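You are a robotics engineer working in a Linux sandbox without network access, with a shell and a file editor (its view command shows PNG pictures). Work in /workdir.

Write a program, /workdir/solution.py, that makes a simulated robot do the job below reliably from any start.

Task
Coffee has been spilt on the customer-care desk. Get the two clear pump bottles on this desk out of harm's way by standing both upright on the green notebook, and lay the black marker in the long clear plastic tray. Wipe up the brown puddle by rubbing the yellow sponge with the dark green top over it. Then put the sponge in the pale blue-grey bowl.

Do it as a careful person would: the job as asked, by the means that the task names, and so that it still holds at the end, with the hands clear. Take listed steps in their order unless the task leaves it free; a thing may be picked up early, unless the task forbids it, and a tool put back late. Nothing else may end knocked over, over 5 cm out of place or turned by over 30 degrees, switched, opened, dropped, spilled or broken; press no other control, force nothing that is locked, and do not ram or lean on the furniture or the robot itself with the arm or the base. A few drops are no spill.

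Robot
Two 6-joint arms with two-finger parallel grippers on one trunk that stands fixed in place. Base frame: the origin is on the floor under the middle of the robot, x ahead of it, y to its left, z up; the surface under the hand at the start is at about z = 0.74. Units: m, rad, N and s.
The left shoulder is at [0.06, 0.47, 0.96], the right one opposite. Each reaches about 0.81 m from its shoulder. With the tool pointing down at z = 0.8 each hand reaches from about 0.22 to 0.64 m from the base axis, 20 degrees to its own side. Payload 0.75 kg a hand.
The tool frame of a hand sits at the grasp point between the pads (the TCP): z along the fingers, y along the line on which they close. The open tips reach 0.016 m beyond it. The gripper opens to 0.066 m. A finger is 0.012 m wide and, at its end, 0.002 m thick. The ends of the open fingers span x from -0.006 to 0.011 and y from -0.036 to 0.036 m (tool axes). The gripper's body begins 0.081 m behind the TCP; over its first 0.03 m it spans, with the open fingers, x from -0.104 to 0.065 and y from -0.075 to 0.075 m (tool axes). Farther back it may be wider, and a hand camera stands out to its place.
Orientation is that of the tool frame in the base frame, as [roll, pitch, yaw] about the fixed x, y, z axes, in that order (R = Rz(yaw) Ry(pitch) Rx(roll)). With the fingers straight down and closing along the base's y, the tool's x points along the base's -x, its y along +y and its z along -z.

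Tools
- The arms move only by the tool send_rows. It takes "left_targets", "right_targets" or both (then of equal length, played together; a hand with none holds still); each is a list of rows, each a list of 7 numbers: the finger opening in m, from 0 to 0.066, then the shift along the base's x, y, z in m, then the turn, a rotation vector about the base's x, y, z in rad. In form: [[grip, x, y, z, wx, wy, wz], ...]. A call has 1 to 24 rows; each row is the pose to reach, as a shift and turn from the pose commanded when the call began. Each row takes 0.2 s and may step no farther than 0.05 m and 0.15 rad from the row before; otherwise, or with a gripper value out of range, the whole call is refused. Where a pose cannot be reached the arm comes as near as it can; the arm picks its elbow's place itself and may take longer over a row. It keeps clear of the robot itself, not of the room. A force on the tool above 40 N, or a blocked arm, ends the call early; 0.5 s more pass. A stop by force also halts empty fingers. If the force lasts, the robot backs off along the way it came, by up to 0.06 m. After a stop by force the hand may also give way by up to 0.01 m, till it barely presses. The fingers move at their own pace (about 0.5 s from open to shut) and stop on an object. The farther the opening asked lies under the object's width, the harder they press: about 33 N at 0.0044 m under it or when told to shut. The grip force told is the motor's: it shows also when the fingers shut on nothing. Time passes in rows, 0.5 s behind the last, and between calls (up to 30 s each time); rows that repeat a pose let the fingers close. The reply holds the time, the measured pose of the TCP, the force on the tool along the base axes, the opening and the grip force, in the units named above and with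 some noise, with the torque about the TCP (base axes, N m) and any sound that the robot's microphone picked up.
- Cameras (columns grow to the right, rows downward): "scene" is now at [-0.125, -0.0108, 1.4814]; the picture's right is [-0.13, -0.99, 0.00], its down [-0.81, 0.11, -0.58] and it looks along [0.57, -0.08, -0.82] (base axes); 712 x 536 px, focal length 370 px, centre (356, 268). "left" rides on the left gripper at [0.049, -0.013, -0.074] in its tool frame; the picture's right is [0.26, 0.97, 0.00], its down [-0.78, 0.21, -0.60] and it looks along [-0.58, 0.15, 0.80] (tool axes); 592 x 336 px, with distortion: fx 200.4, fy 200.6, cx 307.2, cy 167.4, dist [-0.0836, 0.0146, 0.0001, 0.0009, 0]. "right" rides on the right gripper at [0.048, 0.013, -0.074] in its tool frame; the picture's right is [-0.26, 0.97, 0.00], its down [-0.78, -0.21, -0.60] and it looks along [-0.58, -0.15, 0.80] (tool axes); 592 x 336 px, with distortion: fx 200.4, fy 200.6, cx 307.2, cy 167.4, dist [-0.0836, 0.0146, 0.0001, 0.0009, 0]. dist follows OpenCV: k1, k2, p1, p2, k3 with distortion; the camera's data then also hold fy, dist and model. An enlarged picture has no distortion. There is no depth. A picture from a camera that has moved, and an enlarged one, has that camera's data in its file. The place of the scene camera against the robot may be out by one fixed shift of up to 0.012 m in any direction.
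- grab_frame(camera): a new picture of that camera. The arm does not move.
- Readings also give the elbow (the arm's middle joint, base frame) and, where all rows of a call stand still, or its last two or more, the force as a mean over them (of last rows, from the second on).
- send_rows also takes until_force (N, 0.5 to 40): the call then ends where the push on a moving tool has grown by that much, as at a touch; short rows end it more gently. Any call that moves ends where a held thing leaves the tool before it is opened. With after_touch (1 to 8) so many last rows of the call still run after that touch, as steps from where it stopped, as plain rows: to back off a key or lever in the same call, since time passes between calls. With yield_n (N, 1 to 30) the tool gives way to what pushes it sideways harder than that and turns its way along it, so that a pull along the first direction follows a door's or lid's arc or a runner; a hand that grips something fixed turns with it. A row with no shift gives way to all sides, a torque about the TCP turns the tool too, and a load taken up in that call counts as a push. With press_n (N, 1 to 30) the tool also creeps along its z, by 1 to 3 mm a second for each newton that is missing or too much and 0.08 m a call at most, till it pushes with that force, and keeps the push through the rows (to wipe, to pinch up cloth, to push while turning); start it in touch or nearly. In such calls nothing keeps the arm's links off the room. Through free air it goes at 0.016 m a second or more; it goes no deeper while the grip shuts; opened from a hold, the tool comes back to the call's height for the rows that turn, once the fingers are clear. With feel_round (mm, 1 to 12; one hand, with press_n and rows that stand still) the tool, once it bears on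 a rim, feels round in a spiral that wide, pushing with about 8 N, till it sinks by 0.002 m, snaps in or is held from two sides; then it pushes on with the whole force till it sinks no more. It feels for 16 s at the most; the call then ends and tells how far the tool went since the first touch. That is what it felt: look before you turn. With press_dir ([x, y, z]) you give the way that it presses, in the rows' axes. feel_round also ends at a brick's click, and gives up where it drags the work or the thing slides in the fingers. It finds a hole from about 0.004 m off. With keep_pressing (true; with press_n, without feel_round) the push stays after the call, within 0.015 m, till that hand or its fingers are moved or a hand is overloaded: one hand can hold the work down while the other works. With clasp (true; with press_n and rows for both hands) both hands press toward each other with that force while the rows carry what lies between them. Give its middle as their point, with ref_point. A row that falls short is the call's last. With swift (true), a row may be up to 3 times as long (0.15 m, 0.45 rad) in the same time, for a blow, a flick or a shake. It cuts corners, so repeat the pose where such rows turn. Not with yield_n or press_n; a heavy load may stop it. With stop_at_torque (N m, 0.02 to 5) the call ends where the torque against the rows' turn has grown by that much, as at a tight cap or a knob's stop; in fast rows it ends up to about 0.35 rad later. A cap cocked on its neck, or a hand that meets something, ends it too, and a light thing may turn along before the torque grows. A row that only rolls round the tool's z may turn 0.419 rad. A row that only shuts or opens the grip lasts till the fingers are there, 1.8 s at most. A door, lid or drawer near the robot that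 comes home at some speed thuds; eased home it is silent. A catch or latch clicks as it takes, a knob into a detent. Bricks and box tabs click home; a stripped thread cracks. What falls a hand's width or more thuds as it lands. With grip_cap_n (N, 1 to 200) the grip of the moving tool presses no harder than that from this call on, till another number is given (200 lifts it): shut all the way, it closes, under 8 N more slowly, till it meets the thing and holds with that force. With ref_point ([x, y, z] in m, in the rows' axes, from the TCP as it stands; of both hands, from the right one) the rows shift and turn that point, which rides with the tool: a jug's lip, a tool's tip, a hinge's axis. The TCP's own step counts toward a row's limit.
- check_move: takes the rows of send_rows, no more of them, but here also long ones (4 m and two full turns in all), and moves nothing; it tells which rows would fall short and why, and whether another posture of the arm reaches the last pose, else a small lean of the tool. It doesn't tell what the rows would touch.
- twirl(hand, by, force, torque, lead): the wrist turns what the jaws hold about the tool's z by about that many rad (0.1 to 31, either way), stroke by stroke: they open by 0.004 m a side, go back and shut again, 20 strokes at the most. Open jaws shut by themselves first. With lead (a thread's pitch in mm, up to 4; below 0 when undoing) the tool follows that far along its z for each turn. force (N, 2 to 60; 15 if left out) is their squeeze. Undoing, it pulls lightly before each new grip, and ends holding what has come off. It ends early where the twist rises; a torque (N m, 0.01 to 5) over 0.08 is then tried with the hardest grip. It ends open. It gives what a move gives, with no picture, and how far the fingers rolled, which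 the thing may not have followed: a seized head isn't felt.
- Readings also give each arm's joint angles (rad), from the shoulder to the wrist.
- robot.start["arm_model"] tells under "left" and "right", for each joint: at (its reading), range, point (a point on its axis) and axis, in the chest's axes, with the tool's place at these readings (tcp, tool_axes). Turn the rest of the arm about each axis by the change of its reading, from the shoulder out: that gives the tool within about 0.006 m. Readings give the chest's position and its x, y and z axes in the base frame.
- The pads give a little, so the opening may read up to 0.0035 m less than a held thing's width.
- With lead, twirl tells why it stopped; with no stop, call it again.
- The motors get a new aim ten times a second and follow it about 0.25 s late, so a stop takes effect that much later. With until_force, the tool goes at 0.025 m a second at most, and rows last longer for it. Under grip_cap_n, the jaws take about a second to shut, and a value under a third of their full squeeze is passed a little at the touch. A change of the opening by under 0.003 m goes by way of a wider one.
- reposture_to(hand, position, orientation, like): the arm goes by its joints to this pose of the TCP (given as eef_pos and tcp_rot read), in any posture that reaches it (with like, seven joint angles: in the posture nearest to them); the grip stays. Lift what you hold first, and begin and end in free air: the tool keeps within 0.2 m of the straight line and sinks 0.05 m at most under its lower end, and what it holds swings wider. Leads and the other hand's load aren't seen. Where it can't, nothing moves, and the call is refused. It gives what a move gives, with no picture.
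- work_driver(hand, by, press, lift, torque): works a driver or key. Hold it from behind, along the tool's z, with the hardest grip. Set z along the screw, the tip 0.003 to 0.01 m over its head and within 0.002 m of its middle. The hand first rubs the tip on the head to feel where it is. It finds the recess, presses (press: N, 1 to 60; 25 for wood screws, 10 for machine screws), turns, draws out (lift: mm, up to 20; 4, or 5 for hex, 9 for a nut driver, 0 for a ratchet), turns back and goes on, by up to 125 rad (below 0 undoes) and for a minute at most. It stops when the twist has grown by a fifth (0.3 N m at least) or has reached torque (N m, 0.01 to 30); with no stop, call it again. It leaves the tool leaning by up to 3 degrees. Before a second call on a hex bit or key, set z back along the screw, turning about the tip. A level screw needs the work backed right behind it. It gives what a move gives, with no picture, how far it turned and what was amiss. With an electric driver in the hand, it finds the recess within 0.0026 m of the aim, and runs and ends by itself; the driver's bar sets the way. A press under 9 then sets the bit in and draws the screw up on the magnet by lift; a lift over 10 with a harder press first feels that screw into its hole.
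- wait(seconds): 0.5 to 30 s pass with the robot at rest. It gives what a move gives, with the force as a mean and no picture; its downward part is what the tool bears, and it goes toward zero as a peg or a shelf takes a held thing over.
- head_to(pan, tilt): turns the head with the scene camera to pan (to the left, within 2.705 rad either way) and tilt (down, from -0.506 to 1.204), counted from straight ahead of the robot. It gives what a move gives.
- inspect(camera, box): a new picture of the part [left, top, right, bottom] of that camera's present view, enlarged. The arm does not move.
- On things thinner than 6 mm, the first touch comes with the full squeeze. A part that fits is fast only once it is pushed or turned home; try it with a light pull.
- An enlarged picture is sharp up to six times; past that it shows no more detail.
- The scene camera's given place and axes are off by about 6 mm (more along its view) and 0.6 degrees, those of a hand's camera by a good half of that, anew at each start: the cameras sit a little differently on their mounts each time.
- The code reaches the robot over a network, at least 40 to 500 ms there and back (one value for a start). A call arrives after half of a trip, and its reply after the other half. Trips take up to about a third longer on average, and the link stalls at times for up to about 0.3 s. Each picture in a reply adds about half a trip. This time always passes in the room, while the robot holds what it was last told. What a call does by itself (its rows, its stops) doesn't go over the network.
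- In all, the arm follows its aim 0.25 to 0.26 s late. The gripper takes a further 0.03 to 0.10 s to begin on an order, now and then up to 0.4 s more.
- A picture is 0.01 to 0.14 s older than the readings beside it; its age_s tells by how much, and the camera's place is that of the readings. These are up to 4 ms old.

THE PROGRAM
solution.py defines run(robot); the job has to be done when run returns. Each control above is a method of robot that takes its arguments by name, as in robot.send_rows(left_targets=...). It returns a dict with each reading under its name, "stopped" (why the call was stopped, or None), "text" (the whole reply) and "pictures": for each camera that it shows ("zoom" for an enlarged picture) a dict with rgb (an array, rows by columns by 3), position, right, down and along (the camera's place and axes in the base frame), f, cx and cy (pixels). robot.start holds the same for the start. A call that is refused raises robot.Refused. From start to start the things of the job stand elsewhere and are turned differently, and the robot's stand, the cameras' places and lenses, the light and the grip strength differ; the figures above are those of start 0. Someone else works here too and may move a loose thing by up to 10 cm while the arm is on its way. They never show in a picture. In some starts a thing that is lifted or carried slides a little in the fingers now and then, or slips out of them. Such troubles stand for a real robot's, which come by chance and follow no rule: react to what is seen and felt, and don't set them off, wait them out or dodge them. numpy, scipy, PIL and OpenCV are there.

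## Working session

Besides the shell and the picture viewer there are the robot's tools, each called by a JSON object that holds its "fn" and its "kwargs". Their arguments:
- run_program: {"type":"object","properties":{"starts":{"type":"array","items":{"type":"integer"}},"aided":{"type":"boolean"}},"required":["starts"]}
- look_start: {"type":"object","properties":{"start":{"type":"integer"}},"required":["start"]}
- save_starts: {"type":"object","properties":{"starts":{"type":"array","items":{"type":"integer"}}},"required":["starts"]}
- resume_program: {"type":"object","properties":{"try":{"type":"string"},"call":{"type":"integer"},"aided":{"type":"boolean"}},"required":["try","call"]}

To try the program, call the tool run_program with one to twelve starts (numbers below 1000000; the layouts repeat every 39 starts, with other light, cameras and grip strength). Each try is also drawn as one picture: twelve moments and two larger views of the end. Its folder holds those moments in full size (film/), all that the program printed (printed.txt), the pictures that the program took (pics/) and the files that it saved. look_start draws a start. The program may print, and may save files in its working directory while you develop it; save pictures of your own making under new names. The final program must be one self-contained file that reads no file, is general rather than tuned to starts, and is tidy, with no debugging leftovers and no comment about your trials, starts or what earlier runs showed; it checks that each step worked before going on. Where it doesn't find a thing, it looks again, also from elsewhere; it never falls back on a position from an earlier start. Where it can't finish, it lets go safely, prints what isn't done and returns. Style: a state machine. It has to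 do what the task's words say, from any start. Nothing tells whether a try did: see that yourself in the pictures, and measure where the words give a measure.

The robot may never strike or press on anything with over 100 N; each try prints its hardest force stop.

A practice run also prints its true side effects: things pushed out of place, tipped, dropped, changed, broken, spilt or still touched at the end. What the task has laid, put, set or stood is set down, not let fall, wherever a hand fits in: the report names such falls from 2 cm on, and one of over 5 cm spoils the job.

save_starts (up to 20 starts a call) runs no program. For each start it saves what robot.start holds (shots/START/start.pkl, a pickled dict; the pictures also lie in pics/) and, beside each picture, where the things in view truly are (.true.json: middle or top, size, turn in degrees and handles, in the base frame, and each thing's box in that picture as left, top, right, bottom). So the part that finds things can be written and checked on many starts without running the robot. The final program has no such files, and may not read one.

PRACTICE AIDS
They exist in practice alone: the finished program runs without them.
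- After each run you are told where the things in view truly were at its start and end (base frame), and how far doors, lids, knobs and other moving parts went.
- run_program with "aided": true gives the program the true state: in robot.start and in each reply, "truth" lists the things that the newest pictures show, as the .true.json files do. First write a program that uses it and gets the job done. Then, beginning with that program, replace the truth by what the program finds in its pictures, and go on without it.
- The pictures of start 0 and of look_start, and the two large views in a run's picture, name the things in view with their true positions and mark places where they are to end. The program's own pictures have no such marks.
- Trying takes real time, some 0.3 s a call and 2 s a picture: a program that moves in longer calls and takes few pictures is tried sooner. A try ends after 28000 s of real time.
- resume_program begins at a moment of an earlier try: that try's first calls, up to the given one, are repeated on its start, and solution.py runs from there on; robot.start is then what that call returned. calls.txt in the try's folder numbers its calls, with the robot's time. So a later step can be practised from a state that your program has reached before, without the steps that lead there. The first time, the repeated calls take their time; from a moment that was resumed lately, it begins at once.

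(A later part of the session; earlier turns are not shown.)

```bash
cd /workdir/dev && cat src/c_see.py src/d_eyes.py
```

```text
# ---------------------------------------------------------------- pictures

class View:
    """A picture with its camera."""

    def __init__(self, picture, shift=0.0):
        self.rgb = cv2.GaussianBlur(np.asarray(picture["rgb"], np.float32), (0, 0), 0.6)
        self.eye = np.array(picture["position"]) + shift
        self.axes = np.array([picture["right"], picture["down"], picture["along"]]).T
        self.focal = np.array([picture["f"], picture.get("fy", picture["f"])])
        self.centre = np.array([picture["cx"], picture["cy"]]) - 0.5
        self.bend = picture.get("dist")
        self.bright = np.percentile(self.rgb[..., 1], 85)
        self.pale = self.rgb.min(2) > 0.5 * self.bright

    def pixels(self, points):
        """Columns and rows at which these points show."""
        local = self.axes.T @ np.reshape(points, (-1, 3)).T - (self.eye @ self.axes)[:, None]
        flat = local[:2] / np.maximum(local[2], 1e-3)
        if self.bend is not None:
            square = np.minimum((flat * flat).sum(0), 5.0)
            flat *= 1 + self.bend[0] * square + self.bend[1] * square * square
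        return (flat * self.focal[:, None] + self.centre[:, None]).reshape(2, *np.shape(points)[:-1])

    def sample(self, image, points):
        """The image's values where these points show; NaN outside it."""
        return map_coordinates(image, self.pixels(points)[::-1], order=1, cval=np.nan)

    def grain(self, place):
        """The size of a pixel at this place."""
        return np.linalg.norm(place - self.eye) / self.focal[0]

    def ratio(self, a, b):
        """How much stronger one colour channel is than another, compared with the pale desk."""
        ratio = np.log((self.rgb[..., a] + 15) / (self.rgb[..., b] + 15))
        return ratio - (np.median(ratio[self.pale]) if self.pale.any() else 0)


def ramp(value, low, high):
    return np.clip((value - low) / (high - low), 0, 1)


def green(view):
    return ramp(view.ratio(1, 0), 0.03, 0.16) * ramp(view.ratio(1, 0) + view.ratio(1, 2), 0.08, 0.26)


def brown(view):
    return ramp(view.ratio(0, 1), 0.08, 0.28) * ramp(view.ratio(1, 2), 0.0, 0.2)


def black(view):
    """Black things, with their lettering and glints filled in."""
    shade = view.rgb.max(2) / view.bright - 2 * np.clip(view.ratio(2, 0), 0, 0.1)
    mask = ramp(shade, 0.58, 0.3) * ramp(abs(view.ratio(0, 1)), 0.35, 0.2)
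    return cv2.morphologyEx(mask, cv2.MORPH_CLOSE, cv2.getStructuringElement(cv2.MORPH_ELLIPSE, (11, 11)))


def dark(view):
    return -np.log(view.rgb.max(2) + 30)


def pale_blue(view):
    return ramp(view.ratio(2, 0), 0.0, 0.2) * ramp(view.rgb.min(2) / view.bright, 0.25, 0.45)


def white(view):
    return (np.minimum(view.ratio(2, 0), 0.2) * 4
            + np.log((view.rgb.min(2) + 30) / (view.bright + 30)) * 3 + 1)


def light(view):
    return np.log(view.rgb[..., 2] + 30) * 10


def plain(view, image, points, steps):
    """How far the image falls off across each point by its step."""
    return np.nan_to_num(view.sample(image, points - steps) - view.sample(image, points + steps))


def shaded(view, image, points, steps):
    """The same for a thing that may be in shadow: any edge counts that runs along its outline."""
    fall = plain(view, image, points, steps)
    along = plain(view, image, points, np.cross(steps, unit(points - view.eye)))
    return np.maximum(fall, -0.3 * fall) - abs(along)


def wire(view, image, points, steps):
    """The same for a thin line, from which the image falls off to both sides."""
    beside = np.maximum(view.sample(image, points - steps), view.sample(image, points + steps))
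    return np.nan_to_num(view.sample(image, points) - beside)


# ---------------------------------------------------------------- the things

def drum(radius, low, high):
    ring = np.array([level(a) for a in np.linspace(0, 2 * np.pi, 32, endpoint=False)]) * radius
    return np.vstack([ring + UP * low, ring + UP * high])


def rod(radius, start, end):
    return drum(radius, start, end)[:, ::-1]


def slab(length, width, low, high, corner=0.0):
    return np.vstack([drum(corner, low, high)[::2] + [x * (length / 2 - corner), y * (width / 2 - corner), 0]
                      for x in (-1, 1) for y in (-1, 1)])


# parts: convex pieces about an origin that lies `height` over the desk, x along
# the thing; tint: what sets it off; period: the turn after which it looks the
# same; stride: the step of a search; least: the lowest score of a true match;
# edge: how its outline shows.
Thing = namedtuple("Thing", "name parts height tint period stride least edge", defaults=[plain])
PUMP = Thing("bottle", [drum(0.016, -0.01, 0.01), drum(0.0058, 0.0, 0.035), drum(0.0073, 0.0305, 0.046),
                        drum(0.012, 0.0435, 0.0485)], 0.17, white, 0, 0.003, 0.4, shaded)
NOTEBOOK = Thing("notebook", [slab(0.21, 0.149, -0.011, 0)], 0.012, green, np.pi, 0.012, 0.22)
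SPONGE = Thing("sponge", [slab(0.094, 0.0645, -0.006, 0, 0.009)], 0.032, green, np.pi, 0.008, 0.42)
MARKER = Thing("marker", [rod(0.0087, -0.059, 0.03), rod(0.0102, 0.018, 0.059)], 0.009, black,
               2 * np.pi, 0.005, 0.45)
TRAY = Thing("tray", [slab(0.213, 0.056, 0, 0)], 0.048, light, np.pi, 0.005, 0.6, wire)
BOWL = Thing("bowl", [drum(0.079, 0, 0)], 0.056, pale_blue, 0, 0.01, 0.25)
THINGS = PUMP, NOTEBOOK, MARKER, TRAY, SPONGE, BOWL
FINGER = np.vstack([slab(0.0096, 0.0017, TIP, TIP) + [0.003, 0.034, 0],
                    slab(0.0218, 0.0144, -0.015, -0.015) + [0.0036, 0.0404, 0]])
OPEN_FINGERS = Thing("fingers", [FINGER, FINGER * [1, -1, 1]], 0, dark, 0, 0.005, 0.4)


class Sighting(namedtuple("Sighting", "place axes score")):
    @property
    def heading(self):
        return bearing(self.axes[:, 0])


def outline(parts, eye, count):
    """Points on the outline of convex parts seen from the eye, and the ways out of it."""
    ahead = unit(np.vstack(parts).mean(0) - eye)
    side = unit(np.cross(ahead, [0.6, 0.5, 0.62]))

    def flat(points):
        rays = points - eye
        return np.float32(rays @ np.c_[side, np.cross(ahead, side)] / (rays @ ahead)[:, None] * 1000)

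    hulls = [part[cv2.convexHull(flat(part), returnPoints=False)[:, 0]] for part in parts]
    spacing = cv2.arcLength(cv2.convexHull(flat(np.vstack(hulls))), True) / count
    points, outward = [], []
    for hull in hulls:
        ring = np.vstack([hull, hull[:1]])
        run = np.r_[0, np.cumsum(np.linalg.norm(np.diff(flat(ring), axis=0), axis=1))]
        marks = np.arange(spacing / 2, run[-1], spacing)
        edge = np.searchsorted(run, marks) - 1
        along = np.diff(ring, axis=0)[edge]
        spots = ring[edge] + along * ((marks - run[edge]) / np.diff(run)[edge])[:, None]
        others = [flat(other) for other in hulls if other is not hull]
        free = [all(cv2.pointPolygonTest(other, spot.tolist(), False) < 0 for other in others)
                for spot in flat(spots)]
        points.append(spots[free])
        outward.append(unit(np.cross(along, spots - eye))[free])
    return np.vstack(points), np.vstack(outward)


def scan(view, image, thing, centre, reach):
    """The likeliest poses of a thing on a grid about the centre."""
    stride = thing.stride
    grid = np.meshgrid(*[np.arange(-(r // stride), r // stride + 1) * stride for r in reach])
    places = centre + np.stack(grid, -1).reshape(-1, 3)
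    crest = cv2.dilate(image, np.ones((2 * int(0.6 * stride / view.grain(centre) + 0.5) + 1,) * 2))
    if thing.tint in (white, black):
        places = places[view.sample(crest, places) > 0.3]
    if thing.period:
        eye = UP * 10
        turns = np.arange(0, thing.period, 1.3 * stride / abs(np.vstack(thing.parts)).max())
        headings = np.tile(turns[:, None], len(places))
    else:
        eye = np.array([-apart(view.eye, centre), 0, view.eye[2] - centre[2]])
        headings = bearing((places - view.eye).T)[None]
    points, outward = outline(thing.parts, eye, 28 if thing.period else 48)
    scores = []
    for row in headings:
        axes = Rotation.from_rotvec(np.outer(row[:1] if thing.period else row, -UP)).as_matrix()
        fall = thing.edge(view, crest if thing.edge is wire else image, places[:, None] + points @ axes,
                          outward @ axes * stride * (2 if thing.edge is wire else 0.9))
        scores.append(np.tanh(2 * fall).mean(1))
    scores, guesses = np.array(scores), []
    while len(guesses) < 8 and scores.size and scores.max() > 0.1:
        row, best = np.unravel_index(scores.argmax(), scores.shape)
        guesses.append(Sighting(places[best], turn(UP * headings[row, best]), scores[row, best]))
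        alike = abs(wrap(headings - headings[row, best])) < 0.5
        scores[alike & (np.linalg.norm(places - places[best], axis=1) < 6 * stride)] = 0
    return guesses


def refine(view, image, thing, guess, give):
    """Pull an outline onto the picture's edges; give: how freely it shifts and turns."""
    place, axes = guess.place, guess.axes
    grain, moved = view.grain(place), np.zeros(6)
    margin = max(1.5 * grain, 0.003) if thing.edge is wire else max(1.2 * grain, 0.001)
    for share in (1.5, 1.2, 0.8, 0.5, 0.3, 0.3):
        span = max(share * thing.stride, 2 * grain)
        points, outward = (a @ axes.T for a in outline(thing.parts, (view.eye - place) @ axes, 120))
        offsets = np.linspace(-span, span, 25)
        fall = thing.edge(view, image, place + points[:, None] + outward[:, None] * offsets[:, None],
                          outward[:, None] * margin)
        fall = fall * (1 - 0.4 * (offsets / span) ** 2)
        edges, clear = offsets[fall.argmax(1)], ramp(fall.max(1), 0.05, 0.5)
        slopes = np.c_[outward, np.cross(points, outward)] * give
        change = np.zeros(6)
        for _ in range(5):
            weight = clear / (1 + ((edges - slopes @ change) / (0.3 * span)) ** 2) / span ** 2
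            change = np.linalg.solve(slopes.T * weight @ slopes + np.eye(6),
                                     slopes.T * weight @ edges - moved)
        moved += change
        place, axes = place + (change * give)[:3], turn((change * give)[3:]) @ axes
    return Sighting(place, axes, np.tanh(2 * fall[:, abs(offsets) <= margin].max(1)).mean())


def vetted(view, image, thing, fit):
    """A match, scored down as far as its outline is not filled out or stands out from nothing."""
    if thing.edge is wire:
        return fit
    points, outward = (a @ fit.axes.T for a in outline(thing.parts, (view.eye - fit.place) @ fit.axes, 120))
    inner, outer = (view.sample(image, fit.place + points + outward * thing.stride * k) for k in (-1.2, 1.5))
    filled = (inner > np.fmax(outer + 0.1, 0.25)).sum() / max(np.isfinite(inner).sum(), 1)
    return fit._replace(score=fit.score * filled)


FLAT = np.array([0.05, 0.05, 0, 0, 0, 0.5])
LOOSE = np.array([0.05, 0.05, 0.01, 0.04, 0.04, 0.5])


def distinct(fits):
    """One match for each place, the best first."""
    found = []
    for fit in sorted(fits, key=lambda fit: -fit.score):
        if all(apart(fit.place, other.place) > 0.045 for other in found):
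            found.append(fit)
    return found


def search(view, thing, centre, reach):
    """All separate matches of a thing on the desk, within reach of the centre."""
    image = thing.tint(view)
    guesses = scan(view, image, thing, at(centre, DESK + thing.height), (reach, reach, 0))
    return distinct(vetted(view, image, thing, refine(view, image, thing, guess, FLAT)) for guess in guesses)


def resight(view, thing, before, reach, others):
    """Where a thing is now: where it was, unless it shows clearly better within reach."""
    image = thing.tint(view)
    stays = vetted(view, image, thing, refine(view, image, thing, before, FLAT / 100)).score
    for seen in search(view, thing, before.place, reach):
        taken = any(apart(seen.place, other.place) < 0.045 for other in others if other is not before)
        if seen.score > max(stays + 0.12, 0.6 * thing.least) and not taken:
            half_turns = round(wrap(seen.heading - before.heading) / np.pi)
            return seen._replace(axes=turn(UP * np.pi * half_turns * (thing.period == np.pi)) @ seen.axes)
    return before._replace(score=stays)


def close_up(view, thing, centre, reach):
    """The best match of a thing near the camera, at any height and tilt, or None."""
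    image = thing.tint(view)
    fits = [refine(view, image, thing, guess, LOOSE) for guess in scan(view, image, thing, centre, reach)]
    return max((fit for fit in fits if fit.score > 0.4), key=lambda fit: fit.score, default=None)


# ---------------------------------------------------------------- the cameras

def desk_grid(centre, reach, step):
    """Points on the desk, in a square about the centre."""
    offsets = np.arange(-reach, reach, step)
    return at(centre, DESK) + np.stack(np.meshgrid(offsets, offsets, [0.0]), -1)[:, :, 0]


def puddle_in(view, centre, reach):
    """The desk points under the largest brown patch that has bare desk round it."""
    step = 0.002
    grid = desk_grid(centre, reach, step)
    wet = np.uint8(view.sample(brown(view), grid) > 0.5)
    bare = view.sample(view.rgb.min(2), grid) > 0.45 * view.bright
    count, labels = cv2.connectedComponents(cv2.morphologyEx(wet, cv2.MORPH_CLOSE, np.ones((3, 3))))
    areas = np.bincount(labels.ravel()) * step ** 2
    for label in sorted(range(1, count), key=lambda label: -areas[label]):
        if 0.0012 < areas[label] < 0.015:
            patch = np.uint8(labels == label)
            ring = cv2.dilate(patch, np.ones((11, 11))) > cv2.dilate(patch, np.ones((5, 5)))
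            if bare[ring].mean() > 0.65 and cv2.erode(patch, np.ones((11, 11))).any():
                return grid[patch > 0]
    return None


class Eyes:
    """The cameras. What the head sees is shifted to agree with what a hand saw last."""

    TILES = np.array([[0.48, -0.22, 0.83], [0.48, 0.27, 0.83]])

    def __init__(self, robot):
        self.robot = robot
        self.shift = np.zeros(3)
        self.known = {thing.name: [] for thing in THINGS}
        self.mounts = {}
        self.pan = self.whole = None

    def __getitem__(self, thing):
        return self.known[thing.name][0]

    def __setitem__(self, thing, seen):
        self.known[thing.name][0] = seen

    def zoom(self, place, focal=1100):
        size = np.array(self.whole.rgb.shape[1::-1])
        half = size / 2 * self.whole.focal / focal
        middle = np.clip(self.whole.pixels(place), half, size - half)
        box = np.round(np.r_[middle - half, middle + half]).astype(int).tolist()
        return View(self.robot.inspect(camera="scene", box=box)["pictures"]["zoom"], self.shift)

    def look(self, pan):
        """Turn the head and take two enlarged views that cover the desk."""
        if pan != self.pan:
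            self.robot.head_to(pan=pan, tilt=0.83)
            self.pan, self.whole = pan, View(self.robot.grab_frame(camera="scene")["pictures"]["scene"])
        return [(self.zoom(tile, 780), tile) for tile in self.TILES @ turn(UP * pan).T]

    def find(self, thing, tiles, least=0.0):
        """Search these views for a thing, first where it was; tell whether it is found."""
        count, known = 2 if thing is PUMP else 1, self.known[thing.name]
        found = distinct(resight(view, thing, seen, 0.02, known) for seen in known for view, _ in tiles)
        found = [seen for seen in found if seen.score > 0.15 * thing.least]
        if sum(seen.score > 0.75 for seen in found) < count:
            least = max(least, thing.least, *(seen.score + 0.12 for seen in found[count - 1:]))
            found += [fit for view, tile in tiles for fit in search(view, thing, tile, 0.32) if fit.score > least]
        self.known[thing.name] = distinct(found)[:count]
        return len(self.known[thing.name]) == count

    def moved(self, thing, which=0, reach=0.125):
        """Look at a thing again; tell whether it is now elsewhere."""
        known = self.known[thing.name]
        before = known[which]
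        known[which] = resight(self.zoom(before.place), thing, before, reach, known)
        return known[which].place is not before.place

    def stains(self, wet):
        """The desk points, at and round a puddle's place, that are still browner than the desk."""
        view, grid = self.zoom(wet.mean(0)), desk_grid(wet.mean(0), 0.1, 0.002)
        tint, warm = (view.sample(cv2.GaussianBlur(view.ratio(0, k), (0, 0), 1.5), grid) for k in (2, 1))
        stained = (KDTree(wet).query(grid)[0] < 0.025) & (tint > 0.15) & (warm > 0.25 * tint)
        return grid[cv2.morphologyEx(np.uint8(stained), cv2.MORPH_OPEN, np.ones((2, 2))) > 0]

    def hand_view(self, arm):
        """A hand camera's view, its mount corrected by where the open fingers show."""
        view = View(self.robot.grab_frame(camera=arm.side)["pictures"][arm.side])
        score, mount = self.mounts.get(arm.side, (OPEN_FINGERS.least, np.zeros(3)))
        if arm.gap > OPEN - 0.001 and arm.pose.pitch > 1:
            fit = refine(view, dark(view), OPEN_FINGERS, Sighting(arm.place, arm.axes, 0),
                         np.array([0.005, 0.005, 0.005, 0, 0, 0]))
            if fit.score > score:
                mount = (arm.place - fit.place) @ arm.axes
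                self.mounts[arm.side] = fit.score, mount
        view.eye = view.eye + arm.axes @ mount
        return view

    def peer(self, arm, thing, place, reach):
        return close_up(self.hand_view(arm), thing, place, reach)

    def agree(self, thing, by_hand):
        """Shift the head's view of everything so that it sees this thing where the hand does."""
        def miss(seen):
            ray = seen.place - (self.whole.eye + self.shift)
            return by_hand - seen.place - ray * (by_hand[2] - seen.place[2]) / ray[2]

        change = miss(self[thing])
        if np.linalg.norm(change) > 0.012 and self.moved(thing, reach=0.05):
            change = miss(self[thing])
        if np.linalg.norm(self.shift + change) < 0.035:
            self.shift = self.shift + change
            for known in self.known.values():
                known[:] = [seen._replace(place=seen.place + change) for seen in known]
```

```bash
cd /workdir/dev && cat src/e_plan.py; cat spy.py build.sh ed.py pv.py; cat probe5.py; cat lib.py
```

```text
# ---------------------------------------------------------------- planning

# Balls (x, y, z, radius) that enclose the hand, in the tool's frame.
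FINGER_BALLS = np.array([[0.003, 0.0, 0.012, 0.005], [0.004, 0.004, -0.015, 0.013],
                         [0.004, 0.008, -0.05, 0.022]])
BODY_BALLS = np.array([[0, -0.052, -0.1, 0.03], [0, 0, -0.1, 0.035], [0, 0.052, -0.1, 0.03],
                       [0.046, 0, -0.09, 0.024], [-0.07, 0, -0.115, 0.038],
                       [0, 0, -0.15, 0.04], [0, 0, -0.2, 0.042]])
# Balls that enclose a held thing, from the TCP: x along the heading, z up.
EMPTY = np.zeros((0, 4))
HELD_BOTTLE = np.array([[0, 0, z, 0.037] for z in (-0.145, -0.08, 0.01)])
HELD_MARKER = np.array([[x, 0, -0.011, 0.012] for x in np.linspace(-0.055, 0.055, 7)])
HELD_SPONGE = np.array([[x, y, -0.014, 0.016] for x in (-0.032, 0, 0.032) for y in (-0.017, 0.017)])
PLATE_EDGE = 0.185                # the robot's own base plate overhangs the desk up to here
PLATE = np.array([[PLATE_EDGE - 50, 0, 0.835, 50]])
FAR = 0.572                       # the farthest that a wrist goes from its shoulder with ease


def posts(thing, seen):
    """Upright cylinders (x, y, top, radius) that enclose a thing."""
    length, width, top, radius = {"bottle": (0, 0, 0.975, 0.037), "bowl": (0, 0, 0.796, 0.078),
                                  "tray": (0.17, 0, 0.788, 0.032), "sponge": (0.036, 0, 0.772, 0.034),
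                                  "marker": (0.1, 0, 0.762, 0.013),
                                  "notebook": (0.19, 0.135, 0.753, 0.014)}[thing.name]
    xs, ys = (np.linspace(-size / 2, size / 2, int(np.ceil(size / 0.025)) + 1) for size in (length, width))
    return np.array([[*(seen.place + seen.axes @ [x, y, 0])[:2], top, radius] for x in xs for y in ys])


def clearance(arm, poses, obstacles, gap, held=EMPTY):
    """The least distance of the hand, its forearm and its load from the obstacles."""
    fingers = FINGER_BALLS + [0, gap / 2, 0, 0]
    hand, balls = np.vstack([fingers, fingers * [1, -1, 1, 1], BODY_BALLS]), []
    for pose in poses:
        wrist = arm.wrist(pose)
        forearm = arm.shoulder + wrist + np.outer([0.06, 0.12], UP * 0.25 - unit(wrist))
        balls += [np.c_[pose.place + hand[:, :3] @ arm.tool(pose).T, hand[:, 3]],
                  np.c_[forearm, [0.035, 0.035]],
                  np.c_[pose.place + held[:, :3] @ turn(UP * arm.heading(pose)).T, held[:, 3]]]
    balls = np.vstack(balls)[:, None]
    beside = np.linalg.norm(balls[..., :2] - obstacles[:, :2], axis=2) - obstacles[:, 3]
    above = balls[..., 2] - obstacles[:, 2]
    free = np.where((beside > 0) & (above > 0), np.hypot(beside, above), np.maximum(beside, above))
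    return (free - balls[..., 3]).min()


def lack(value, wanted, scale):
    """A cost for having less than is wanted."""
    return (np.maximum(wanted - value, 0) / scale) ** 2


def strain(arm, poses, obstacles, gap, held=EMPTY):
    """How awkward these poses are: near obstacles, or near the ends of the arm's range."""
    stretches = [arm.stretch(pose) for pose in poses]
    return (lack(clearance(arm, poses, obstacles, gap, held), 0.022, 0.008)
            + lack(FAR - max(stretches), 0.02, 0.012) + lack(FAR - max(stretches), -0.008, 0.002)
            + lack(min(stretches), 0.22, 0.025) + lack(2.7, max(abs(pose.swing) for pose in poses), 0.05))


def within_reach(arm, pose):
    while arm.stretch(pose) > 0.585 and apart(pose.place, arm.shoulder) > 0.2:
        pose = shifted(pose, -0.002 * level(bearing(pose.place - arm.shoulder)))
    return pose


def route(arm, goal, obstacles, held):
    """The lowest way to a pose that keeps clear of the obstacles."""
    start = arm.pose

    def raised(pose, height):
        return within_reach(arm, pose._replace(place=at(pose.place, max(pose.place[2], height))))

    def room(poses):
        return clearance(arm, poses, obstacles, arm.gap, held)

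    ways = [[raised(start, z), raised(goal, z)] for z in (DESK, 0.8, 0.825, 0.85, 0.9, 1.02)]
    enough = min(0.016, room(ways[3]) - 0.002)
    return max(ways, key=lambda way: min(room([way[0], *lined(way, 0.02)]), enough)) + [goal]


def inset(notebook, place):
    """How far inside the notebook's edge a place lies."""
    return (np.array([0.105, 0.0745]) - abs((place - notebook.place) @ notebook.axes)[..., :2]).min(-1)


def carry_way(arm, start, end, obstacles):
    """The cost and the corners of the best level way for a held bottle."""
    aside = np.cross(UP, level(bearing(end.place - start.place)))
    options = []
    for detour in (0, 0.06, -0.06, 0.12, -0.12, 0.18, -0.18):
        way = [start, start._replace(place=(start.place + end.place) / 2 + aside * detour), end]
        options.append((strain(arm, lined(way, 0.04), obstacles, 0.032, HELD_BOTTLE) + 8 * abs(detour), way))
        if options[-1][0] < 1:
            break
    return min(options, key=lambda option: option[0])


Haul = namedtuple("Haul", "cost arm pitch source spot")


def plan_haul(grips, source, spot, obstacles):
    """The best of these grips (arm, pitch) for taking a bottle by its collar to a spot."""
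    options = []
    for arm, pitch in grips:
        ends = [Pose(at(source, 0.915), pitch), Pose(at(spot, 0.925), pitch)]
        ends += [shifted(pose, -0.04 * arm.tool(pose)[:, 2]) for pose in ends]
        cost = strain(arm, ends, obstacles, OPEN) + ((pitch - np.radians(30)) / 0.3) ** 2
        options.append(Haul(cost, arm, pitch, source, spot))
    best = min(options, key=lambda haul: haul.cost)
    start, end = (Pose(at(place, 0.935), best.pitch) for place in (source, spot))
    return best._replace(cost=best.cost + 0.5 * carry_way(best.arm, start, end, obstacles)[0])


def spot_cost(notebook, spots, worked):
    """Bottles belong well inside the notebook and away from where the hand will work."""
    cost = lack(inset(notebook, spots), 0.06, 0.008) + lack(spots[..., 0] - PLATE_EDGE, 0.06, 0.006)
    for place in worked:
        cost = cost + lack(np.linalg.norm((spots - place)[..., :2], axis=-1), 0.17, 0.02)
    return cost


def with_bottles(obstacles, places):
    return np.vstack([obstacles] + [posts(PUMP, Sighting(place, np.eye(3), 1)) for place in places])


def plan_bottles(arms, waiting, standing, notebook, obstacles, worked, grip=None):
    """The next haul, chosen so that the one after it goes well too; grip: of a bottle in hand."""
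    grips = [(arm, pitch) for arm in arms for pitch in np.radians([30, 20, 42, 54, 66])]
    now = [grip] if grip else grips
    grid = np.array([[x, y, 0] for x in np.arange(-5, 6) * 0.012 for y in np.arange(-3, 4) * 0.012])
    spots = notebook.place + grid @ notebook.axes.T
    costs = spot_cost(notebook, spots, worked)
    if len(waiting) == 1:
        costs = costs + lack(np.linalg.norm((spots - standing[0])[:, :2], axis=1), 0.1, 0.008)
        hauls = [(plan_haul(now, waiting[0], spots[k], with_bottles(obstacles, standing)), costs[k])
                 for k in np.argsort(costs)[:16]]
    else:
        pairs = costs + costs[:, None] + lack(np.linalg.norm(spots - spots[:, None], axis=2), 0.1, 0.008)
        hauls = []
        for i, j in zip(*np.unravel_index(np.argsort(pairs, None)[:30], pairs.shape)):
            for first, second in [waiting] if grip else [waiting, waiting[::-1]]:
                later = plan_haul(grips, second, spots[j], with_bottles(obstacles, [spots[i]]))
                hauls.append((plan_haul(now, first, spots[i], with_bottles(obstacles, [second])),
                              pairs[i, j] + min(later.cost, 40)))
    return min(hauls, key=lambda option: option[0].cost + option[1])[0]


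# A part of a job with a gripped thing: where the hand has to be, and how it may face there.
Stage = namedtuple("Stage", "places headings obstacles gap held rolls", defaults=[EMPTY, (0.0,)])


def best_facing(arm, pitch, stage):
    """The cost and the pose, at the stage's first place, of the easiest way to face."""
    options = []
    for heading in stage.headings:
        for roll in stage.rolls:
            poses = [arm.facing(place, pitch, heading, roll) for place in stage.places]
            cost = strain(arm, poses, stage.obstacles, stage.gap, stage.held)
            options.append((cost + 0.2 * abs(poses[0].swing) + 25 * abs(roll), poses[0]))
    return min(options, key=lambda option: option[0])


def plan_grasp(arms, stages):
    """The arm, and its pose in the first stage, that suit all stages best."""
    options = []
    for arm in arms:
        for lean in np.radians([0, 10, 20, 30]):
            plans = [best_facing(arm, DOWN - lean, stage) for stage in stages]
            options.append((sum(cost for cost, _ in plans) + (lean / 0.25) ** 2, arm, plans[0][1]))
    return min(options, key=lambda option: option[0])


def straddle(arm, top, side):
    """A way down over the sponge: the finger on this side goes first and nudges it under the gap."""
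    heading, way = arm.heading(top), []
    for aside, height, lean in STRADDLE:
        tip = top.place + side * (OPEN / 2 + aside) * level(heading + np.pi / 2) + UP * height
        place = tip - arm.tool(top._replace(roll=-side * lean)) @ [0.003, side * OPEN / 2, TIP]
        way.append(arm.facing(place, top.pitch, heading, -side * lean))
    return way


STRADDLE = [(0.007, 0.01, 0.25), (0.007, -0.008, 0.25), (-0.008, -0.008, 0.25), (-0.012, -0.008, 0), (-0.012, -0.02, 0)]


def plan_strokes(arm, middle, wet, obstacles):
    """Zigzag strokes that cover the wet points, cut short where they would touch something."""
    heading = arm.heading(middle)
    axes = turn(UP * heading)
    along, across, _ = ((wet - middle.place) @ axes).T
    strokes = []
    for lane in np.linspace(across.min(), across.max(), 5):
        covered = along[abs(across - lane) < abs(across - lane).min() + 0.02]
        half = max(np.ptp(covered) / 2 - 0.012, 0.025)
        for end in (covered.min() + covered.max()) / 2 + np.array([half, -half]):
            for share in np.linspace(1, 0, 11):
                pose = arm.facing(middle.place + share * axes @ [end, lane, 0], middle.pitch, heading)
                if arm.stretch(pose) < 0.58 and clearance(arm, [pose], obstacles, arm.gap, HELD_SPONGE) > 0.004:
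                    break
            strokes.append(pose)
    return strokes


def both_ways(seen):
    return [seen.heading, seen.heading + np.pi]


ANY_WAY = np.radians(np.arange(0, 360, 15))




# ---- development harness
import pickle, time, traceback
np.set_printoptions(precision=4,suppress=True,linewidth=200)
WALL=Counter(); CNT=Counter(); LOG=[]; OUT=open('out.txt','w',buffering=1); SPY=None
NAMES={'bottle':['front sanitizer bottle pump','back sanitizer bottle pump'],'notebook':['notebook'],'sponge':['sponge'],'marker':['marker'],'tray':['acrylic pen tray'],'bowl':['plastic bowl']}
def say(*a): print(SPY.n,*a,file=OUT)
class Spy:
    def __init__(s,r): s.r=r; s.start=r.start; s.Refused=r.Refused; s.T={}; s.n=0; s.last=r.start; s.note(r.start); s.state=''
    def note(s,x):
        for t in x.get('truth',[]):
            if 'centre' in t:
                o=s.T.get(t['name'])
                k=[k for k in('bottle','marker','sponge','notebook','bowl','tray') if t['name'].endswith(k)]
                if o and k and np.linalg.norm(np.subtract(o['centre'],t['centre']))>.008 and s.state not in dict(bottle='carry_bottle stand_bottle',marker='lay_marker',sponge='wipe stow_sponge').get(k[0],'').split(): print(s.n,'MOVED',t['name'],o['centre'],t['centre'],t.get('tilt'),file=OUT)
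                s.T[t['name']]=t
        if 'left_eef_pos' in x: s.last=x
    def __getattr__(s,n):
        def f(**k):
            t=time.time(); x=getattr(s.r,n)(**k); s.n+=1; s.note(x); WALL[s.state,n]+=time.time()-t; CNT[s.state,n]+=1
            if n in('inspect','grab_frame'): s.pic='%03d:%s'%(s.n,list(x['pictures'])[0])
            if n=='send_rows':
                for l in x['text'].split('\n'):
                    if any(w in l.lower() for w in('sound','heard','thud','short','stop')): say('TEXT',l[:200])
            return x
        return f
def trues(th): return [np.array(SPY.T[n]['handles'][0])-UP*.048 if th is PUMP else np.array(SPY.T[n]['centre']) for n in NAMES[th.name] if n in SPY.T]
def _note(view,thing,centre,reach,kind,F):
    tr=trues(thing)
    LOG.append(dict(pic=view.pic,eye=view.eye,thing=thing.name,centre=centre,reach=reach,kind=kind,T=dict(SPY.T),state=SPY.state,fits=[tuple(f) for f in F]))
    if SPY.state!='survey' and 'zoom' not in view.pic: say(' see',view.pic,thing.name,*_fits(thing,F))
def _fits(thing,F):
    tr=trues(thing)
    return ['%.2f'%f.score for f in F[:3]]+([F[0].place,'h%.0f'%np.degrees(F[0].heading),'tilt%.1f'%np.degrees(np.arccos(min(1,F[0].axes[2,2])))] if F else [])+([np.round(1000*min((F[0].place-t for t in tr),key=np.linalg.norm))] if F and tr else [])
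_search,_close,_vinit=search,close_up,View.__init__
def search(*a): F=_search(*a); _note(*a,'search',F); return F
def close_up(*a): f=_close(*a); _note(*a,'close',[f] if f else []); return f
def _vi(s,*a): _vinit(s,*a); s.pic=SPY.pic
View.__init__=_vi
def _wrap(cls,name,fmt):
    g=getattr(cls,name)
    def f(s,*a,**k):
        r=g(s,*a,**k); say(*fmt(s,a,r)); return r
    f.__name__=name; setattr(cls,name,f)
_wrap(Arm,'go',lambda s,a,r:('  go',s.side[0],a[-1].place,'p%.0f s%.0f'%(np.degrees(a[-1].pitch),np.degrees(a[-1].swing)),'n%d'%len(a),'err',np.round((s.place-a[-1].place)*1000,1),'F',SPY.last[s.side+'_ft_force'],'gap',s.gap,s.squeeze))
_wrap(Eyes,'find',lambda s,a,r:(' find',a[0].name,r,*_fits(a[0],s.known.get(a[0].name,[]))))
_wrap(Arm,'jaws',lambda s,a,r:(' jaws',a[0],'gap',s.gap,s.squeeze))
_wrap(Arm,'lower',lambda s,a,r:(' lower',r,s.place))
_wrap(Eyes,'agree',lambda s,a,r:(' shift',s.shift))
_wrap(Eyes,'stains',lambda s,a,r:(LOG.append(dict(pic=SPY.pic,thing='stains',wet=a[0],shift=s.shift)) or ' stains',SPY.pic,len(r)))
_pud=puddle_in
def puddle_in(*a): r=_pud(*a); say(' puddle',a[0].pic,None if r is None else (len(r),r.mean(0))); return r
_wrap(Eyes,'moved',lambda s,a,r:(' moved',a[0].name,r,*_fits(a[0],s.known[a[0].name])))
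_wrap(Job,'watch_bottle',lambda s,a,r:(' sag %.4f'%s.sag,s.arm.gap))
def _state(name):
    g=getattr(Job,name)
    def f(s):
        SPY.state=name; say('STATE',name,'t=%.0f'%SPY.last['time'],'cpu %.0f'%time.process_time())
        try: return g(s)
        except Exception as e: say('SETBACK',repr(e)); raise
    f.__name__=name; setattr(Job,name,f)
for n in 'begin survey decide recover give_up finish fetch_bottle carry_bottle stand_bottle fetch_marker lay_marker fetch_sponge wipe stow_sponge'.split(): _state(n)
def run(robot):
    global SPY
    SPY=Spy(robot)
    try: Job(SPY).run()
    finally: pickle.dump(LOG,open('log.pkl','wb')); say('WALL',time.strftime('%H:%M:%S'),'cpu %.0f'%time.process_time(),*['%s/%s %d:%.0fs'%(k[0],k[1][:4],CNT[k],v) for k,v in WALL.items() if v>3])
cd /workdir/dev; cat src/*.py spy.py > ../solution.py; python -m py_compile ../solution.py; rm -rf ../__pycache__
class Ed:
    def __init__(s,p): s.p='/workdir/dev/'+p; s.s=open(s.p).read()
    def rep(s,a,b):
        assert s.s.count(a)==1,(s.s.count(a),a)
        s.s=s.s.replace(a,b); open(s.p,'w').write(s.s)
    def between(s,a,b,new):
        assert s.s.count(a)==1,(s.s.count(a),a)
        i=s.s.index(a); j=s.s.index(b,i+len(a)) if b else len(s.s)
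        s.s=s.s[:i]+new+s.s[j:]; open(s.p,'w').write(s.s)
from lib import *
P=pics(sys.argv[1]); ims=[]
for n in sys.argv[4:]:
    im=cv2.imread(P[int(n)]); cv2.putText(im,n,(5,25),0,.9,(0,255,255),2); ims.append(im)
mont(ims,'a.png',int(sys.argv[2]),float(sys.argv[3]))

def sp(tag):
    t=SPY.T['sponge']; k=np.array(t['corners']); d=max(k[1]-k[0],k[2]-k[1],key=lambda d:np.hypot(*d[:2]))
    say('SP',tag,t['centre'],'top',t['top_z'],'z',k[:,2],'h%.0f'%np.degrees(bearing(d))); return Sighting(at(t['centre'],.772),turn(UP*bearing(d)),1)
OFF=[0,0,0]; _str=straddle
def straddle(arm,top,side):
    return _str(arm,top._replace(place=top.place+side*OFF[0]*level(arm.heading(top)+np.pi/2)+UP*OFF[1],swing=top.swing+OFF[2]),side)
_pg=plan_grasp; LEAN=[0]
def plan_grasp(arms,stages):
    c,a,p=_pg(arms,stages[:1]); return c,a,best_facing(a,DOWN-LEAN[0],stages[0])[1]
Eyes.agree=lambda *a:None
_jaws=Arm.jaws
def jaws(s,o):
    if o==SPONGE_GRIP: SPY.grab_frame(camera=s.side); sp('entered')
    _jaws(s,o)
Arm.jaws=jaws


Arm.jaws=_jaws
def run(robot):
    global SPY,SPONGE_GRIP
    SPY=Spy(robot); J=Job(SPY); T=SPY.T; J.begin(); J.goal=STOWING; J.puddle=np.array([[.4,0,.74]])
    S=lambda n,d=0:Sighting(np.array(T[n]['centre']),turn(UP*np.radians(T[n].get('yaw',0)+d)),1)
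    J.eyes.known.update(notebook=[S('notebook',90)],bowl=[S('plastic bowl')],tray=[S('acrylic pen tray')],bottle=[S(n) for n in ('front sanitizer bottle','back sanitizer bottle')])
    home=sp('start'); J.eyes.known['sponge']=[home]
    _,a,p=_pg(J.arms,[Stage([at(home.place,z) for z in (.768,.83)],both_ways(home),J.obstacles(SPONGE,NOTEBOOK),OPEN)]); J.arm=a; H=a.heading(p); SPY.state='wipe'
    J.travel(a.facing(at(home.place,.82),DOWN,H)); sg=-np.sign(p.swing)
    def rel():
        t=SPY.T['sponge']; k=np.array(t['corners']); d=max(k[1]-k[0],k[2]-k[1],key=lambda d:np.hypot(*d[:2]))
        return '%s %d %d q%.1f'%(np.round(1000*(t['centre']-a.place)@turn(UP*a.heading(a.pose))).astype(int),round(np.degrees(wrap(bearing(d)-a.heading(a.pose),np.pi))),round(1000*(t['top_z']-t['centre'][2])),a.squeeze)
    for v in [(0,.048,.012,.022,0),(0,.048,.02,.022,0),(0,.036,.016,.01,0),(1.571,.06,.014,.026,0),(1.571,.06,.022,.026,0),(1.571,.045,.018,.012,0),(.785,.066,.022,.02,1),(.785,.066,.022,.012,1)]:
        yaw,wide,depth,shut,corner=v; f=J.eyes.peer(a,SPONGE,at(SPY.T['sponge']['centre'],.772),(.024,.024,0))
        if f is None or SPY.T['sponge']['top_z']>.79: break
        h0=H+wrap(f.heading-H,np.pi); h=h0+yaw*sg; off=turn(UP*h0)@[.0477-.019,sg*(.0327-.019),0]*corner; a.grip=wide; z=f.place[2]+TIP-depth
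        a.go(a.facing(f.place+off+UP*.03,DOWN,h)); a.go(a.facing(at(f.place+off,z),DOWN,h),step=.007,learn=False); z1=a.place[2]; r0=rel(); a.jaws(shut); r1=rel()
        P=lambda x,y,dz:a.facing(at(home.place+off,z1+dz)+turn(UP*H)@[x,y,0],DOWN,H+yaw*sg); r2=r3='-'
        try:
            a.go(shifted(a.pose,UP*.03),step=.01); r2=rel()
            if SPY.T['sponge']['centre'][2]>.764:
                a.go(P(0,0,.03),P(0,0,-.005),P(.025,0,-.005),P(-.025,.01,-.005),P(.025,-.01,-.005),P(0,0,-.005),P(0,0,.03),step=.01,learn=False); SPY.wait(seconds=3); r3=rel()
                a.go(P(0,0,.002),step=.01,learn=False)
        except Slip: r3+='slip'
        a.jaws(wide); a.go(a.pose._replace(place=at(a.place,.805)),step=.012); SPY.grab_frame(camera=a.side)
        say('CYCLE',v,'in %.0f'%(1000*(f.place[2]+TIP-z1)),'|',r1,'|',r2,'|',r3,'|',SPY.T['sponge']['top_z'])
import glob,pickle,sys,time
for f in sorted(glob.glob('/workdir/dev/src/*.py')): exec(compile(open(f).read(),f,'exec'))
from common import truth,start
from mont import mont
np.set_printoptions(precision=3,suppress=True,linewidth=200)
NAMES={'bottle':['front sanitizer bottle','back sanitizer bottle'],'notebook':['notebook'],'sponge':['sponge'],'marker':['marker'],'tray':['acrylic pen tray'],'bowl':['plastic bowl']}
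def draw(im,v,th,s,col=(255,0,255)):
    p,o=outline(th.parts,(v.eye-s.place)@s.axes,60)
    for u in v.pixels(s.place+p@s.axes.T).T: cv2.circle(im,tuple(int(x) for x in np.round(u)),1,col,-1)
    cv2.putText(im,'%.2f'%s.score,tuple(int(x) for x in v.pixels(s.place)),0,.45,col,1)
import json,os
TH={t.name:t for t in THINGS}
def rundir(r): return sorted(glob.glob(f'/workdir/runs/{r}*'),key=len)[0]
def pics(r):
    """pictures in call order, keyed by call number"""
    d=rundir(r); F=sorted((f for f in glob.glob(d+'/pics/*.png') if not os.path.basename(f).startswith('000')),key=lambda f:int(os.path.basename(f).split('_')[0]))
    C=[int(l.split()[0]) for l in open(d+'/calls.txt') if 'inspect' in l or 'grab_frame' in l]
    assert len(F)==len(C),(len(F),len(C)); return dict(zip(C,F))
def load(f):
    p=json.load(open(f[:-4]+'.json')); p['rgb']=cv2.imread(f)[...,::-1].copy(); return p
def log(r):
    P=pics(r); L=pickle.load(open(rundir(r)+'/log.pkl','rb'))
    for l in L: l['n']=int(l['pic'].split(':')[0]) if ':' in l['pic'] else int(l['pic'].split('_')[0])-1; l['file']=P[l['n']]
    return L
def view(l):
    v=View(load(l['file']))
    if 'eye' in l: v.eye=l['eye']
    else: v.eye=v.eye+l['shift']
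    return v
```

```bash
cd /workdir/dev && for n in 2 3 4; do echo "--- $n"; sed -n '/^def run/,$p' probe$n.py | tail -n +7; done; ls ../runs | tail -30
```

```text
--- 2
    P=lambda x,y,dz:a.facing(at(home.place,z+dz)+turn(UP*H)@[x,y,0],DOWN,H)
    def rel():
        t=SPY.T['sponge']; k=np.array(t['corners']); d=max(k[1]-k[0],k[2]-k[1],key=lambda d:np.hypot(*d[:2]))
        return np.round(1000*(t['centre']-a.place)@turn(UP*a.heading(a.pose))),round(np.degrees(wrap(bearing(d)-a.heading(a.pose),np.pi))),round(t['top_z']-t['centre'][2],3)
    for g in [.06]*9+[0]:
        try:
            r0=rel(); q=a.squeeze
            a.go(P(0,0,-.008),P(.025,0,-.008),P(-.025,.01,-.008),P(.025,-.01,-.008),P(0,0,-.008),P(0,0,.02),step=.01,learn=False); r1=rel(); q1=a.squeeze
            a.go(P(0,0,-.002),step=.01,learn=False)
        except Slip: say('SETBACK slip'); r1=rel(); q1=0
        g0=a.grip; a.jaws(OPEN); a.go(shifted(a.pose,UP*.033),step=.012)
        f=J.eyes.peer(a,SPONGE,at(a.place,.772),(.024,.024,0)); t=SPY.T['sponge']
        say('CYCLE',g0,q,q1,*r0,'->',*r1,'STUCK' if t['top_z']>.775 else 'free',t['top_z'])
        if not g or f is None: break
        h=a.heading(a.pose); top=a.facing(at(f.place,z+.004),DOWN,h+wrap(f.heading-h,np.pi))
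        way=min((straddle(a,top,sd) for sd in(1,-1)),key=lambda w:strain(a,w,J.obstacles(SPONGE,NOTEBOOK),OPEN))
        a.go(way[0],step=.015); a.go(*way[1:],step=.007,learn=False); a.jaws(g)
--- 3
    print(R.place,R.pose,R.gap); c=R.place-UP*.018
    zoom('right',c+R.axes[:,1]*.03,6); zoom('right',c-R.axes[:,1]*.03,6)
    p=L.facing(np.array([.2,.12,.9]),.6,bearing(c-[.2,.12,0]))
    L.go(shifted(p,UP*.1),p); zoom('left',c,6)
    p=L.facing(np.array([.40,.04,.84]),.9,bearing(c-[.40,.04,0]))
    L.go(shifted(L.pose,[.1,.1,.05]),shifted(p,[0,.1,.08]),p); zoom('left',c,4)
    cv2.imwrite('z.png',np.vstack([np.hstack(ims[:2]),np.hstack(ims[2:])]))
--- 4
    P=lambda x,y,dz:a.facing(at(home.place,z+dz)+turn(UP*H)@[x,y,0],DOWN,H)
    def rel():
        t=SPY.T['sponge']; k=np.array(t['corners']); d=max(k[1]-k[0],k[2]-k[1],key=lambda d:np.hypot(*d[:2]))
        return np.round(1000*(t['centre']-a.place)@turn(UP*a.heading(a.pose))),round(np.degrees(wrap(bearing(d)-a.heading(a.pose),np.pi))),round(t['top_z']-t['centre'][2],3)
    for g in [.052]*11+[0]:
        a.go(P(0,0,-.002),step=.01,learn=False); a.jaws(OPEN); a.go(shifted(a.pose,UP*.033),step=.012); line=[]
        def st(): SPY.grab_frame(camera=a.side); return SPY.T['sponge']['top_z']
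        top=st(); line.append(top)
        for k in range(3):
            if top<.775: break
            a.jaws(.052); line+=['|',a.squeeze,SPY.T['sponge']['top_z']]
            if a.squeeze<.8: a.jaws(.004); line+=[a.squeeze,a.gap,st()]
            a.jaws(OPEN); top=st(); line+=['open',top]
        f=J.eyes.peer(a,SPONGE,at(a.place,.772),(.04,.04,0))
        say('CYCLE',*line,*rel())
        if not g or f is None: break
        h=a.heading(a.pose); top=a.facing(at(f.place,z+.004),DOWN,h+wrap(f.heading-h,np.pi))
        way=min((straddle(a,top,sd) for sd in(1,-1)),key=lambda w:strain(a,w,J.obstacles(SPONGE,NOTEBOOK),OPEN))
        a.go(way[0],step=.015); a.go(*way[1:],step=.007,learn=False); a.jaws(g)
012_start17
012_start26
012_start29
012_start36
013_start14
013_start2
013_start29
013_start3
014_start17
014_start2
014_start26
014_start3
015_start17
015_start2
015_start26
015_start3
016_start2
017_start17
017_start2
017_start26
018_start26
018_start3
019_start3
020_start26
020_start3
021_start17
021_start2
021_start3
022_start2
022_start3
```

```bash
cd /workdir/dev && sed -n '/^def run/,$p' probe1.py | tail -n +7; for r in 014 015 016 017 018 020 021; do echo "== $r"; cat ../runs/${r}_*/out.txt | grep CYCLE | cut -c1-170 | head -14; done
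```

```text
    for i,v in enumerate([(0,0,0,0),(.004,0,0,0),(-.004,0,0,0),(0,.004,0,0),(0,-.004,0,0),(0,0,.1,0),(.004,0,0,.35),(0,0,0,0),(0,0,0,0)]):
        OFF[:]=v[:3]; LEAN[0]=v[3]; say('VARIANT',v); J.eyes.known['sponge']=[sp('before')]
        try:
            J.fetch_sponge(); a=J.arm; SPY.state='wipe'; sp('lifted')
            p=a.facing(at(home.place,a.place[2]),a.pose.pitch,a.heading(a.pose)); a.go(p,p._replace(place=at(p.place,J.grasp.place[2]-.003)),step=.01,learn=False); leave(J,(2,1,0)[i%3])
        except Setback as e: say('SETBACK',e); J.recover()
        if SPY.T['sponge']['top_z']>.79: sp('TIPPED'); break
== 014
== 015
== 016
== 017
== 018
25 CYCLE 0.052 3.5 3.5 [  1.   3. -12.] 2 0.016 -> [  1.   3. -12.] 2 0.016 free 0.772
34 CYCLE 0.052 3.9 3.4 [ -1.   3. -13.] 1 0.016 -> [ -1.   3. -13.] 1 0.016 free 0.772
43 CYCLE 0.052 4.1 4.1 [  2.   3. -12.] 2 0.016 -> [  2.   3. -11.] 2 0.016 free 0.772
52 CYCLE 0.052 3.9 3.6 [ -1.   3. -11.] 1 0.016 -> [ -1.   3. -11.] 0 0.016 STUCK 0.785
61 CYCLE 0.052 3.8 3.7 [ -3.   2. -11.] 4 0.016 -> [ -3.   2. -11.] 4 0.016 free 0.772
70 CYCLE 0.047 5.2 4.6 [  2.   2. -12.] 1 0.017 -> [  0.   3. -12.] 1 0.016 free 0.772
79 CYCLE 0.047 4.6 4.4 [  1.   3. -13.] 2 0.016 -> [  0.   3. -14.] 2 0.017 free 0.772
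88 CYCLE 0.047 4.5 4.3 [ -1.   3. -13.] 1 0.016 -> [ -0.   3. -13.] 1 0.016 free 0.772
97 CYCLE 0.047 5.1 4.5 [ -0.   2. -10.] 1 0.016 -> [ -1.   3. -10.] 2 0.017 STUCK 0.787
106 CYCLE 0.047 5.0 4.6 [  3.   3. -12.] 1 0.016 -> [  2.   3. -12.] 1 0.017 STUCK 0.789
24 CYCLE 0.052 3.5 3.4 [-1. -9. -9.] 2 0.016 -> [-1. -9. -9.] 2 0.016 STUCK 0.787
33 CYCLE 0.052 3.8 3.6 [ -3.  -9. -10.] 6 0.016 -> [ -3.  -9. -10.] 5 0.016 STUCK 0.785
42 CYCLE 0.052 4.3 3.4 [ -3.  -9. -10.] 2 0.016 -> [ -2.  -9. -10.] 2 0.016 STUCK 0.788
51 CYCLE 0.052 3.7 3.8 [-3. -9. -9.] 4 0.016 -> [ -3.  -9. -10.] 4 0.016 STUCK 0.784
== 020
24 CYCLE 0.772 [  0.   2. -43.] 1 0.016
37 CYCLE 0.795 | 0.2 0.772 0.0 0.0036 0.772 open 0.772 [  0.   1. -45.] 9 0.016
45 CYCLE 0.772 [  3.   4. -45.] 1 0.016
53 CYCLE 0.772 [  1.   3. -43.] 2 0.016
61 CYCLE 0.772 [  2.   3. -45.] 2 0.016
69 CYCLE 0.772 [ 11.   2. -46.] -4 0.016
80 CYCLE 0.794 | 1.3 0.792 open 0.772 [ -1.   6. -44.] 10 0.016
88 CYCLE 0.772 [ -0.   2. -44.] 2 0.016
96 CYCLE 0.772 [ -5.   3. -46.] 0 0.016
104 CYCLE 0.772 [  1.   4. -45.] 2 0.016
112 CYCLE 0.772 [  1.   1. -44.] 3 0.016
120 CYCLE 0.772 [  3.   5. -44.] 2 0.016
23 CYCLE 0.772 [  0. -10. -41.] 3 0.016
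34 CYCLE 0.793 | 1.6 0.792 open 0.772 [ -1.  -5. -41.] 6 0.016
== 021
23 CYCLE 0.06 1.6 0.8 [  2.   0. -10.] -1 0.015 -> [ 1.  0. -5.] -2 0.016 STUCK 0.781
32 CYCLE 0.06 1.1 1.6 [ -2.   1. -10.] -2 0.016 -> [-2.  1. -6.] -3 0.016 free 0.772
41 CYCLE 0.06 2.1 0.2 [ -1.   1. -11.] -1 0.016 -> [-1.  0. -2.] -2 0.017 STUCK 0.789
50 CYCLE 0.06 1.9 1.0 [  1.   1. -11.] -4 0.016 -> [ 0.  1. -6.] -4 0.016 free 0.772
59 CYCLE 0.06 2.4 2.3 [  1.   0. -11.] -1 0.016 -> [-1.  1. -5.] -2 0.017 free 0.772
68 CYCLE 0.06 2.4 1.2 [  1.   1. -10.] -1 0.016 -> [ 0.  1. -5.] -2 0.016 STUCK 0.783
77 CYCLE 0.06 0.6 0.3 [  2.   1. -10.] -2 0.016 -> [ 3.  1. -5.] -1 0.018 STUCK 0.782
86 CYCLE 0.06 1.5 1.6 [ 5.  0. -9.] -1 0.015 -> [ 4.  1. -5.] -2 0.016 free 0.772
95 CYCLE 0.06 3.0 2.3 [  1.   0. -10.] 0 0.016 -> [ 2.  0. -5.] -1 0.018 STUCK 0.784
104 CYCLE 0.06 2.0 2.3 [  3.   1. -11.] -2 0.016 -> [ 5.  0. -6.] -2 0.019 free 0.772
23 CYCLE 0.06 2.6 1.1 [  7.  -8. -14.] 1 0.019 -> [ 3. -8. -3.] 0 0.016 free 0.772
32 CYCLE 0.06 0.1 0.1 [  6. -22.   6.] 0 0.032 -> [  0. -17. -13.] -7 0.032 STUCK 0.805
24 CYCLE 0.06 1.4 1.2 [-1. -9. -9.] 3 0.015 -> [-2. -9. -6.] 2 0.017 STUCK 0.782
33 CYCLE 0.06 1.6 1.0 [  2.  -8. -10.] 4 0.016 -> [ 1. -9. -4.] 4 0.016 free 0.772cat: '../runs/016_*/out.txt': No such file or directory
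```

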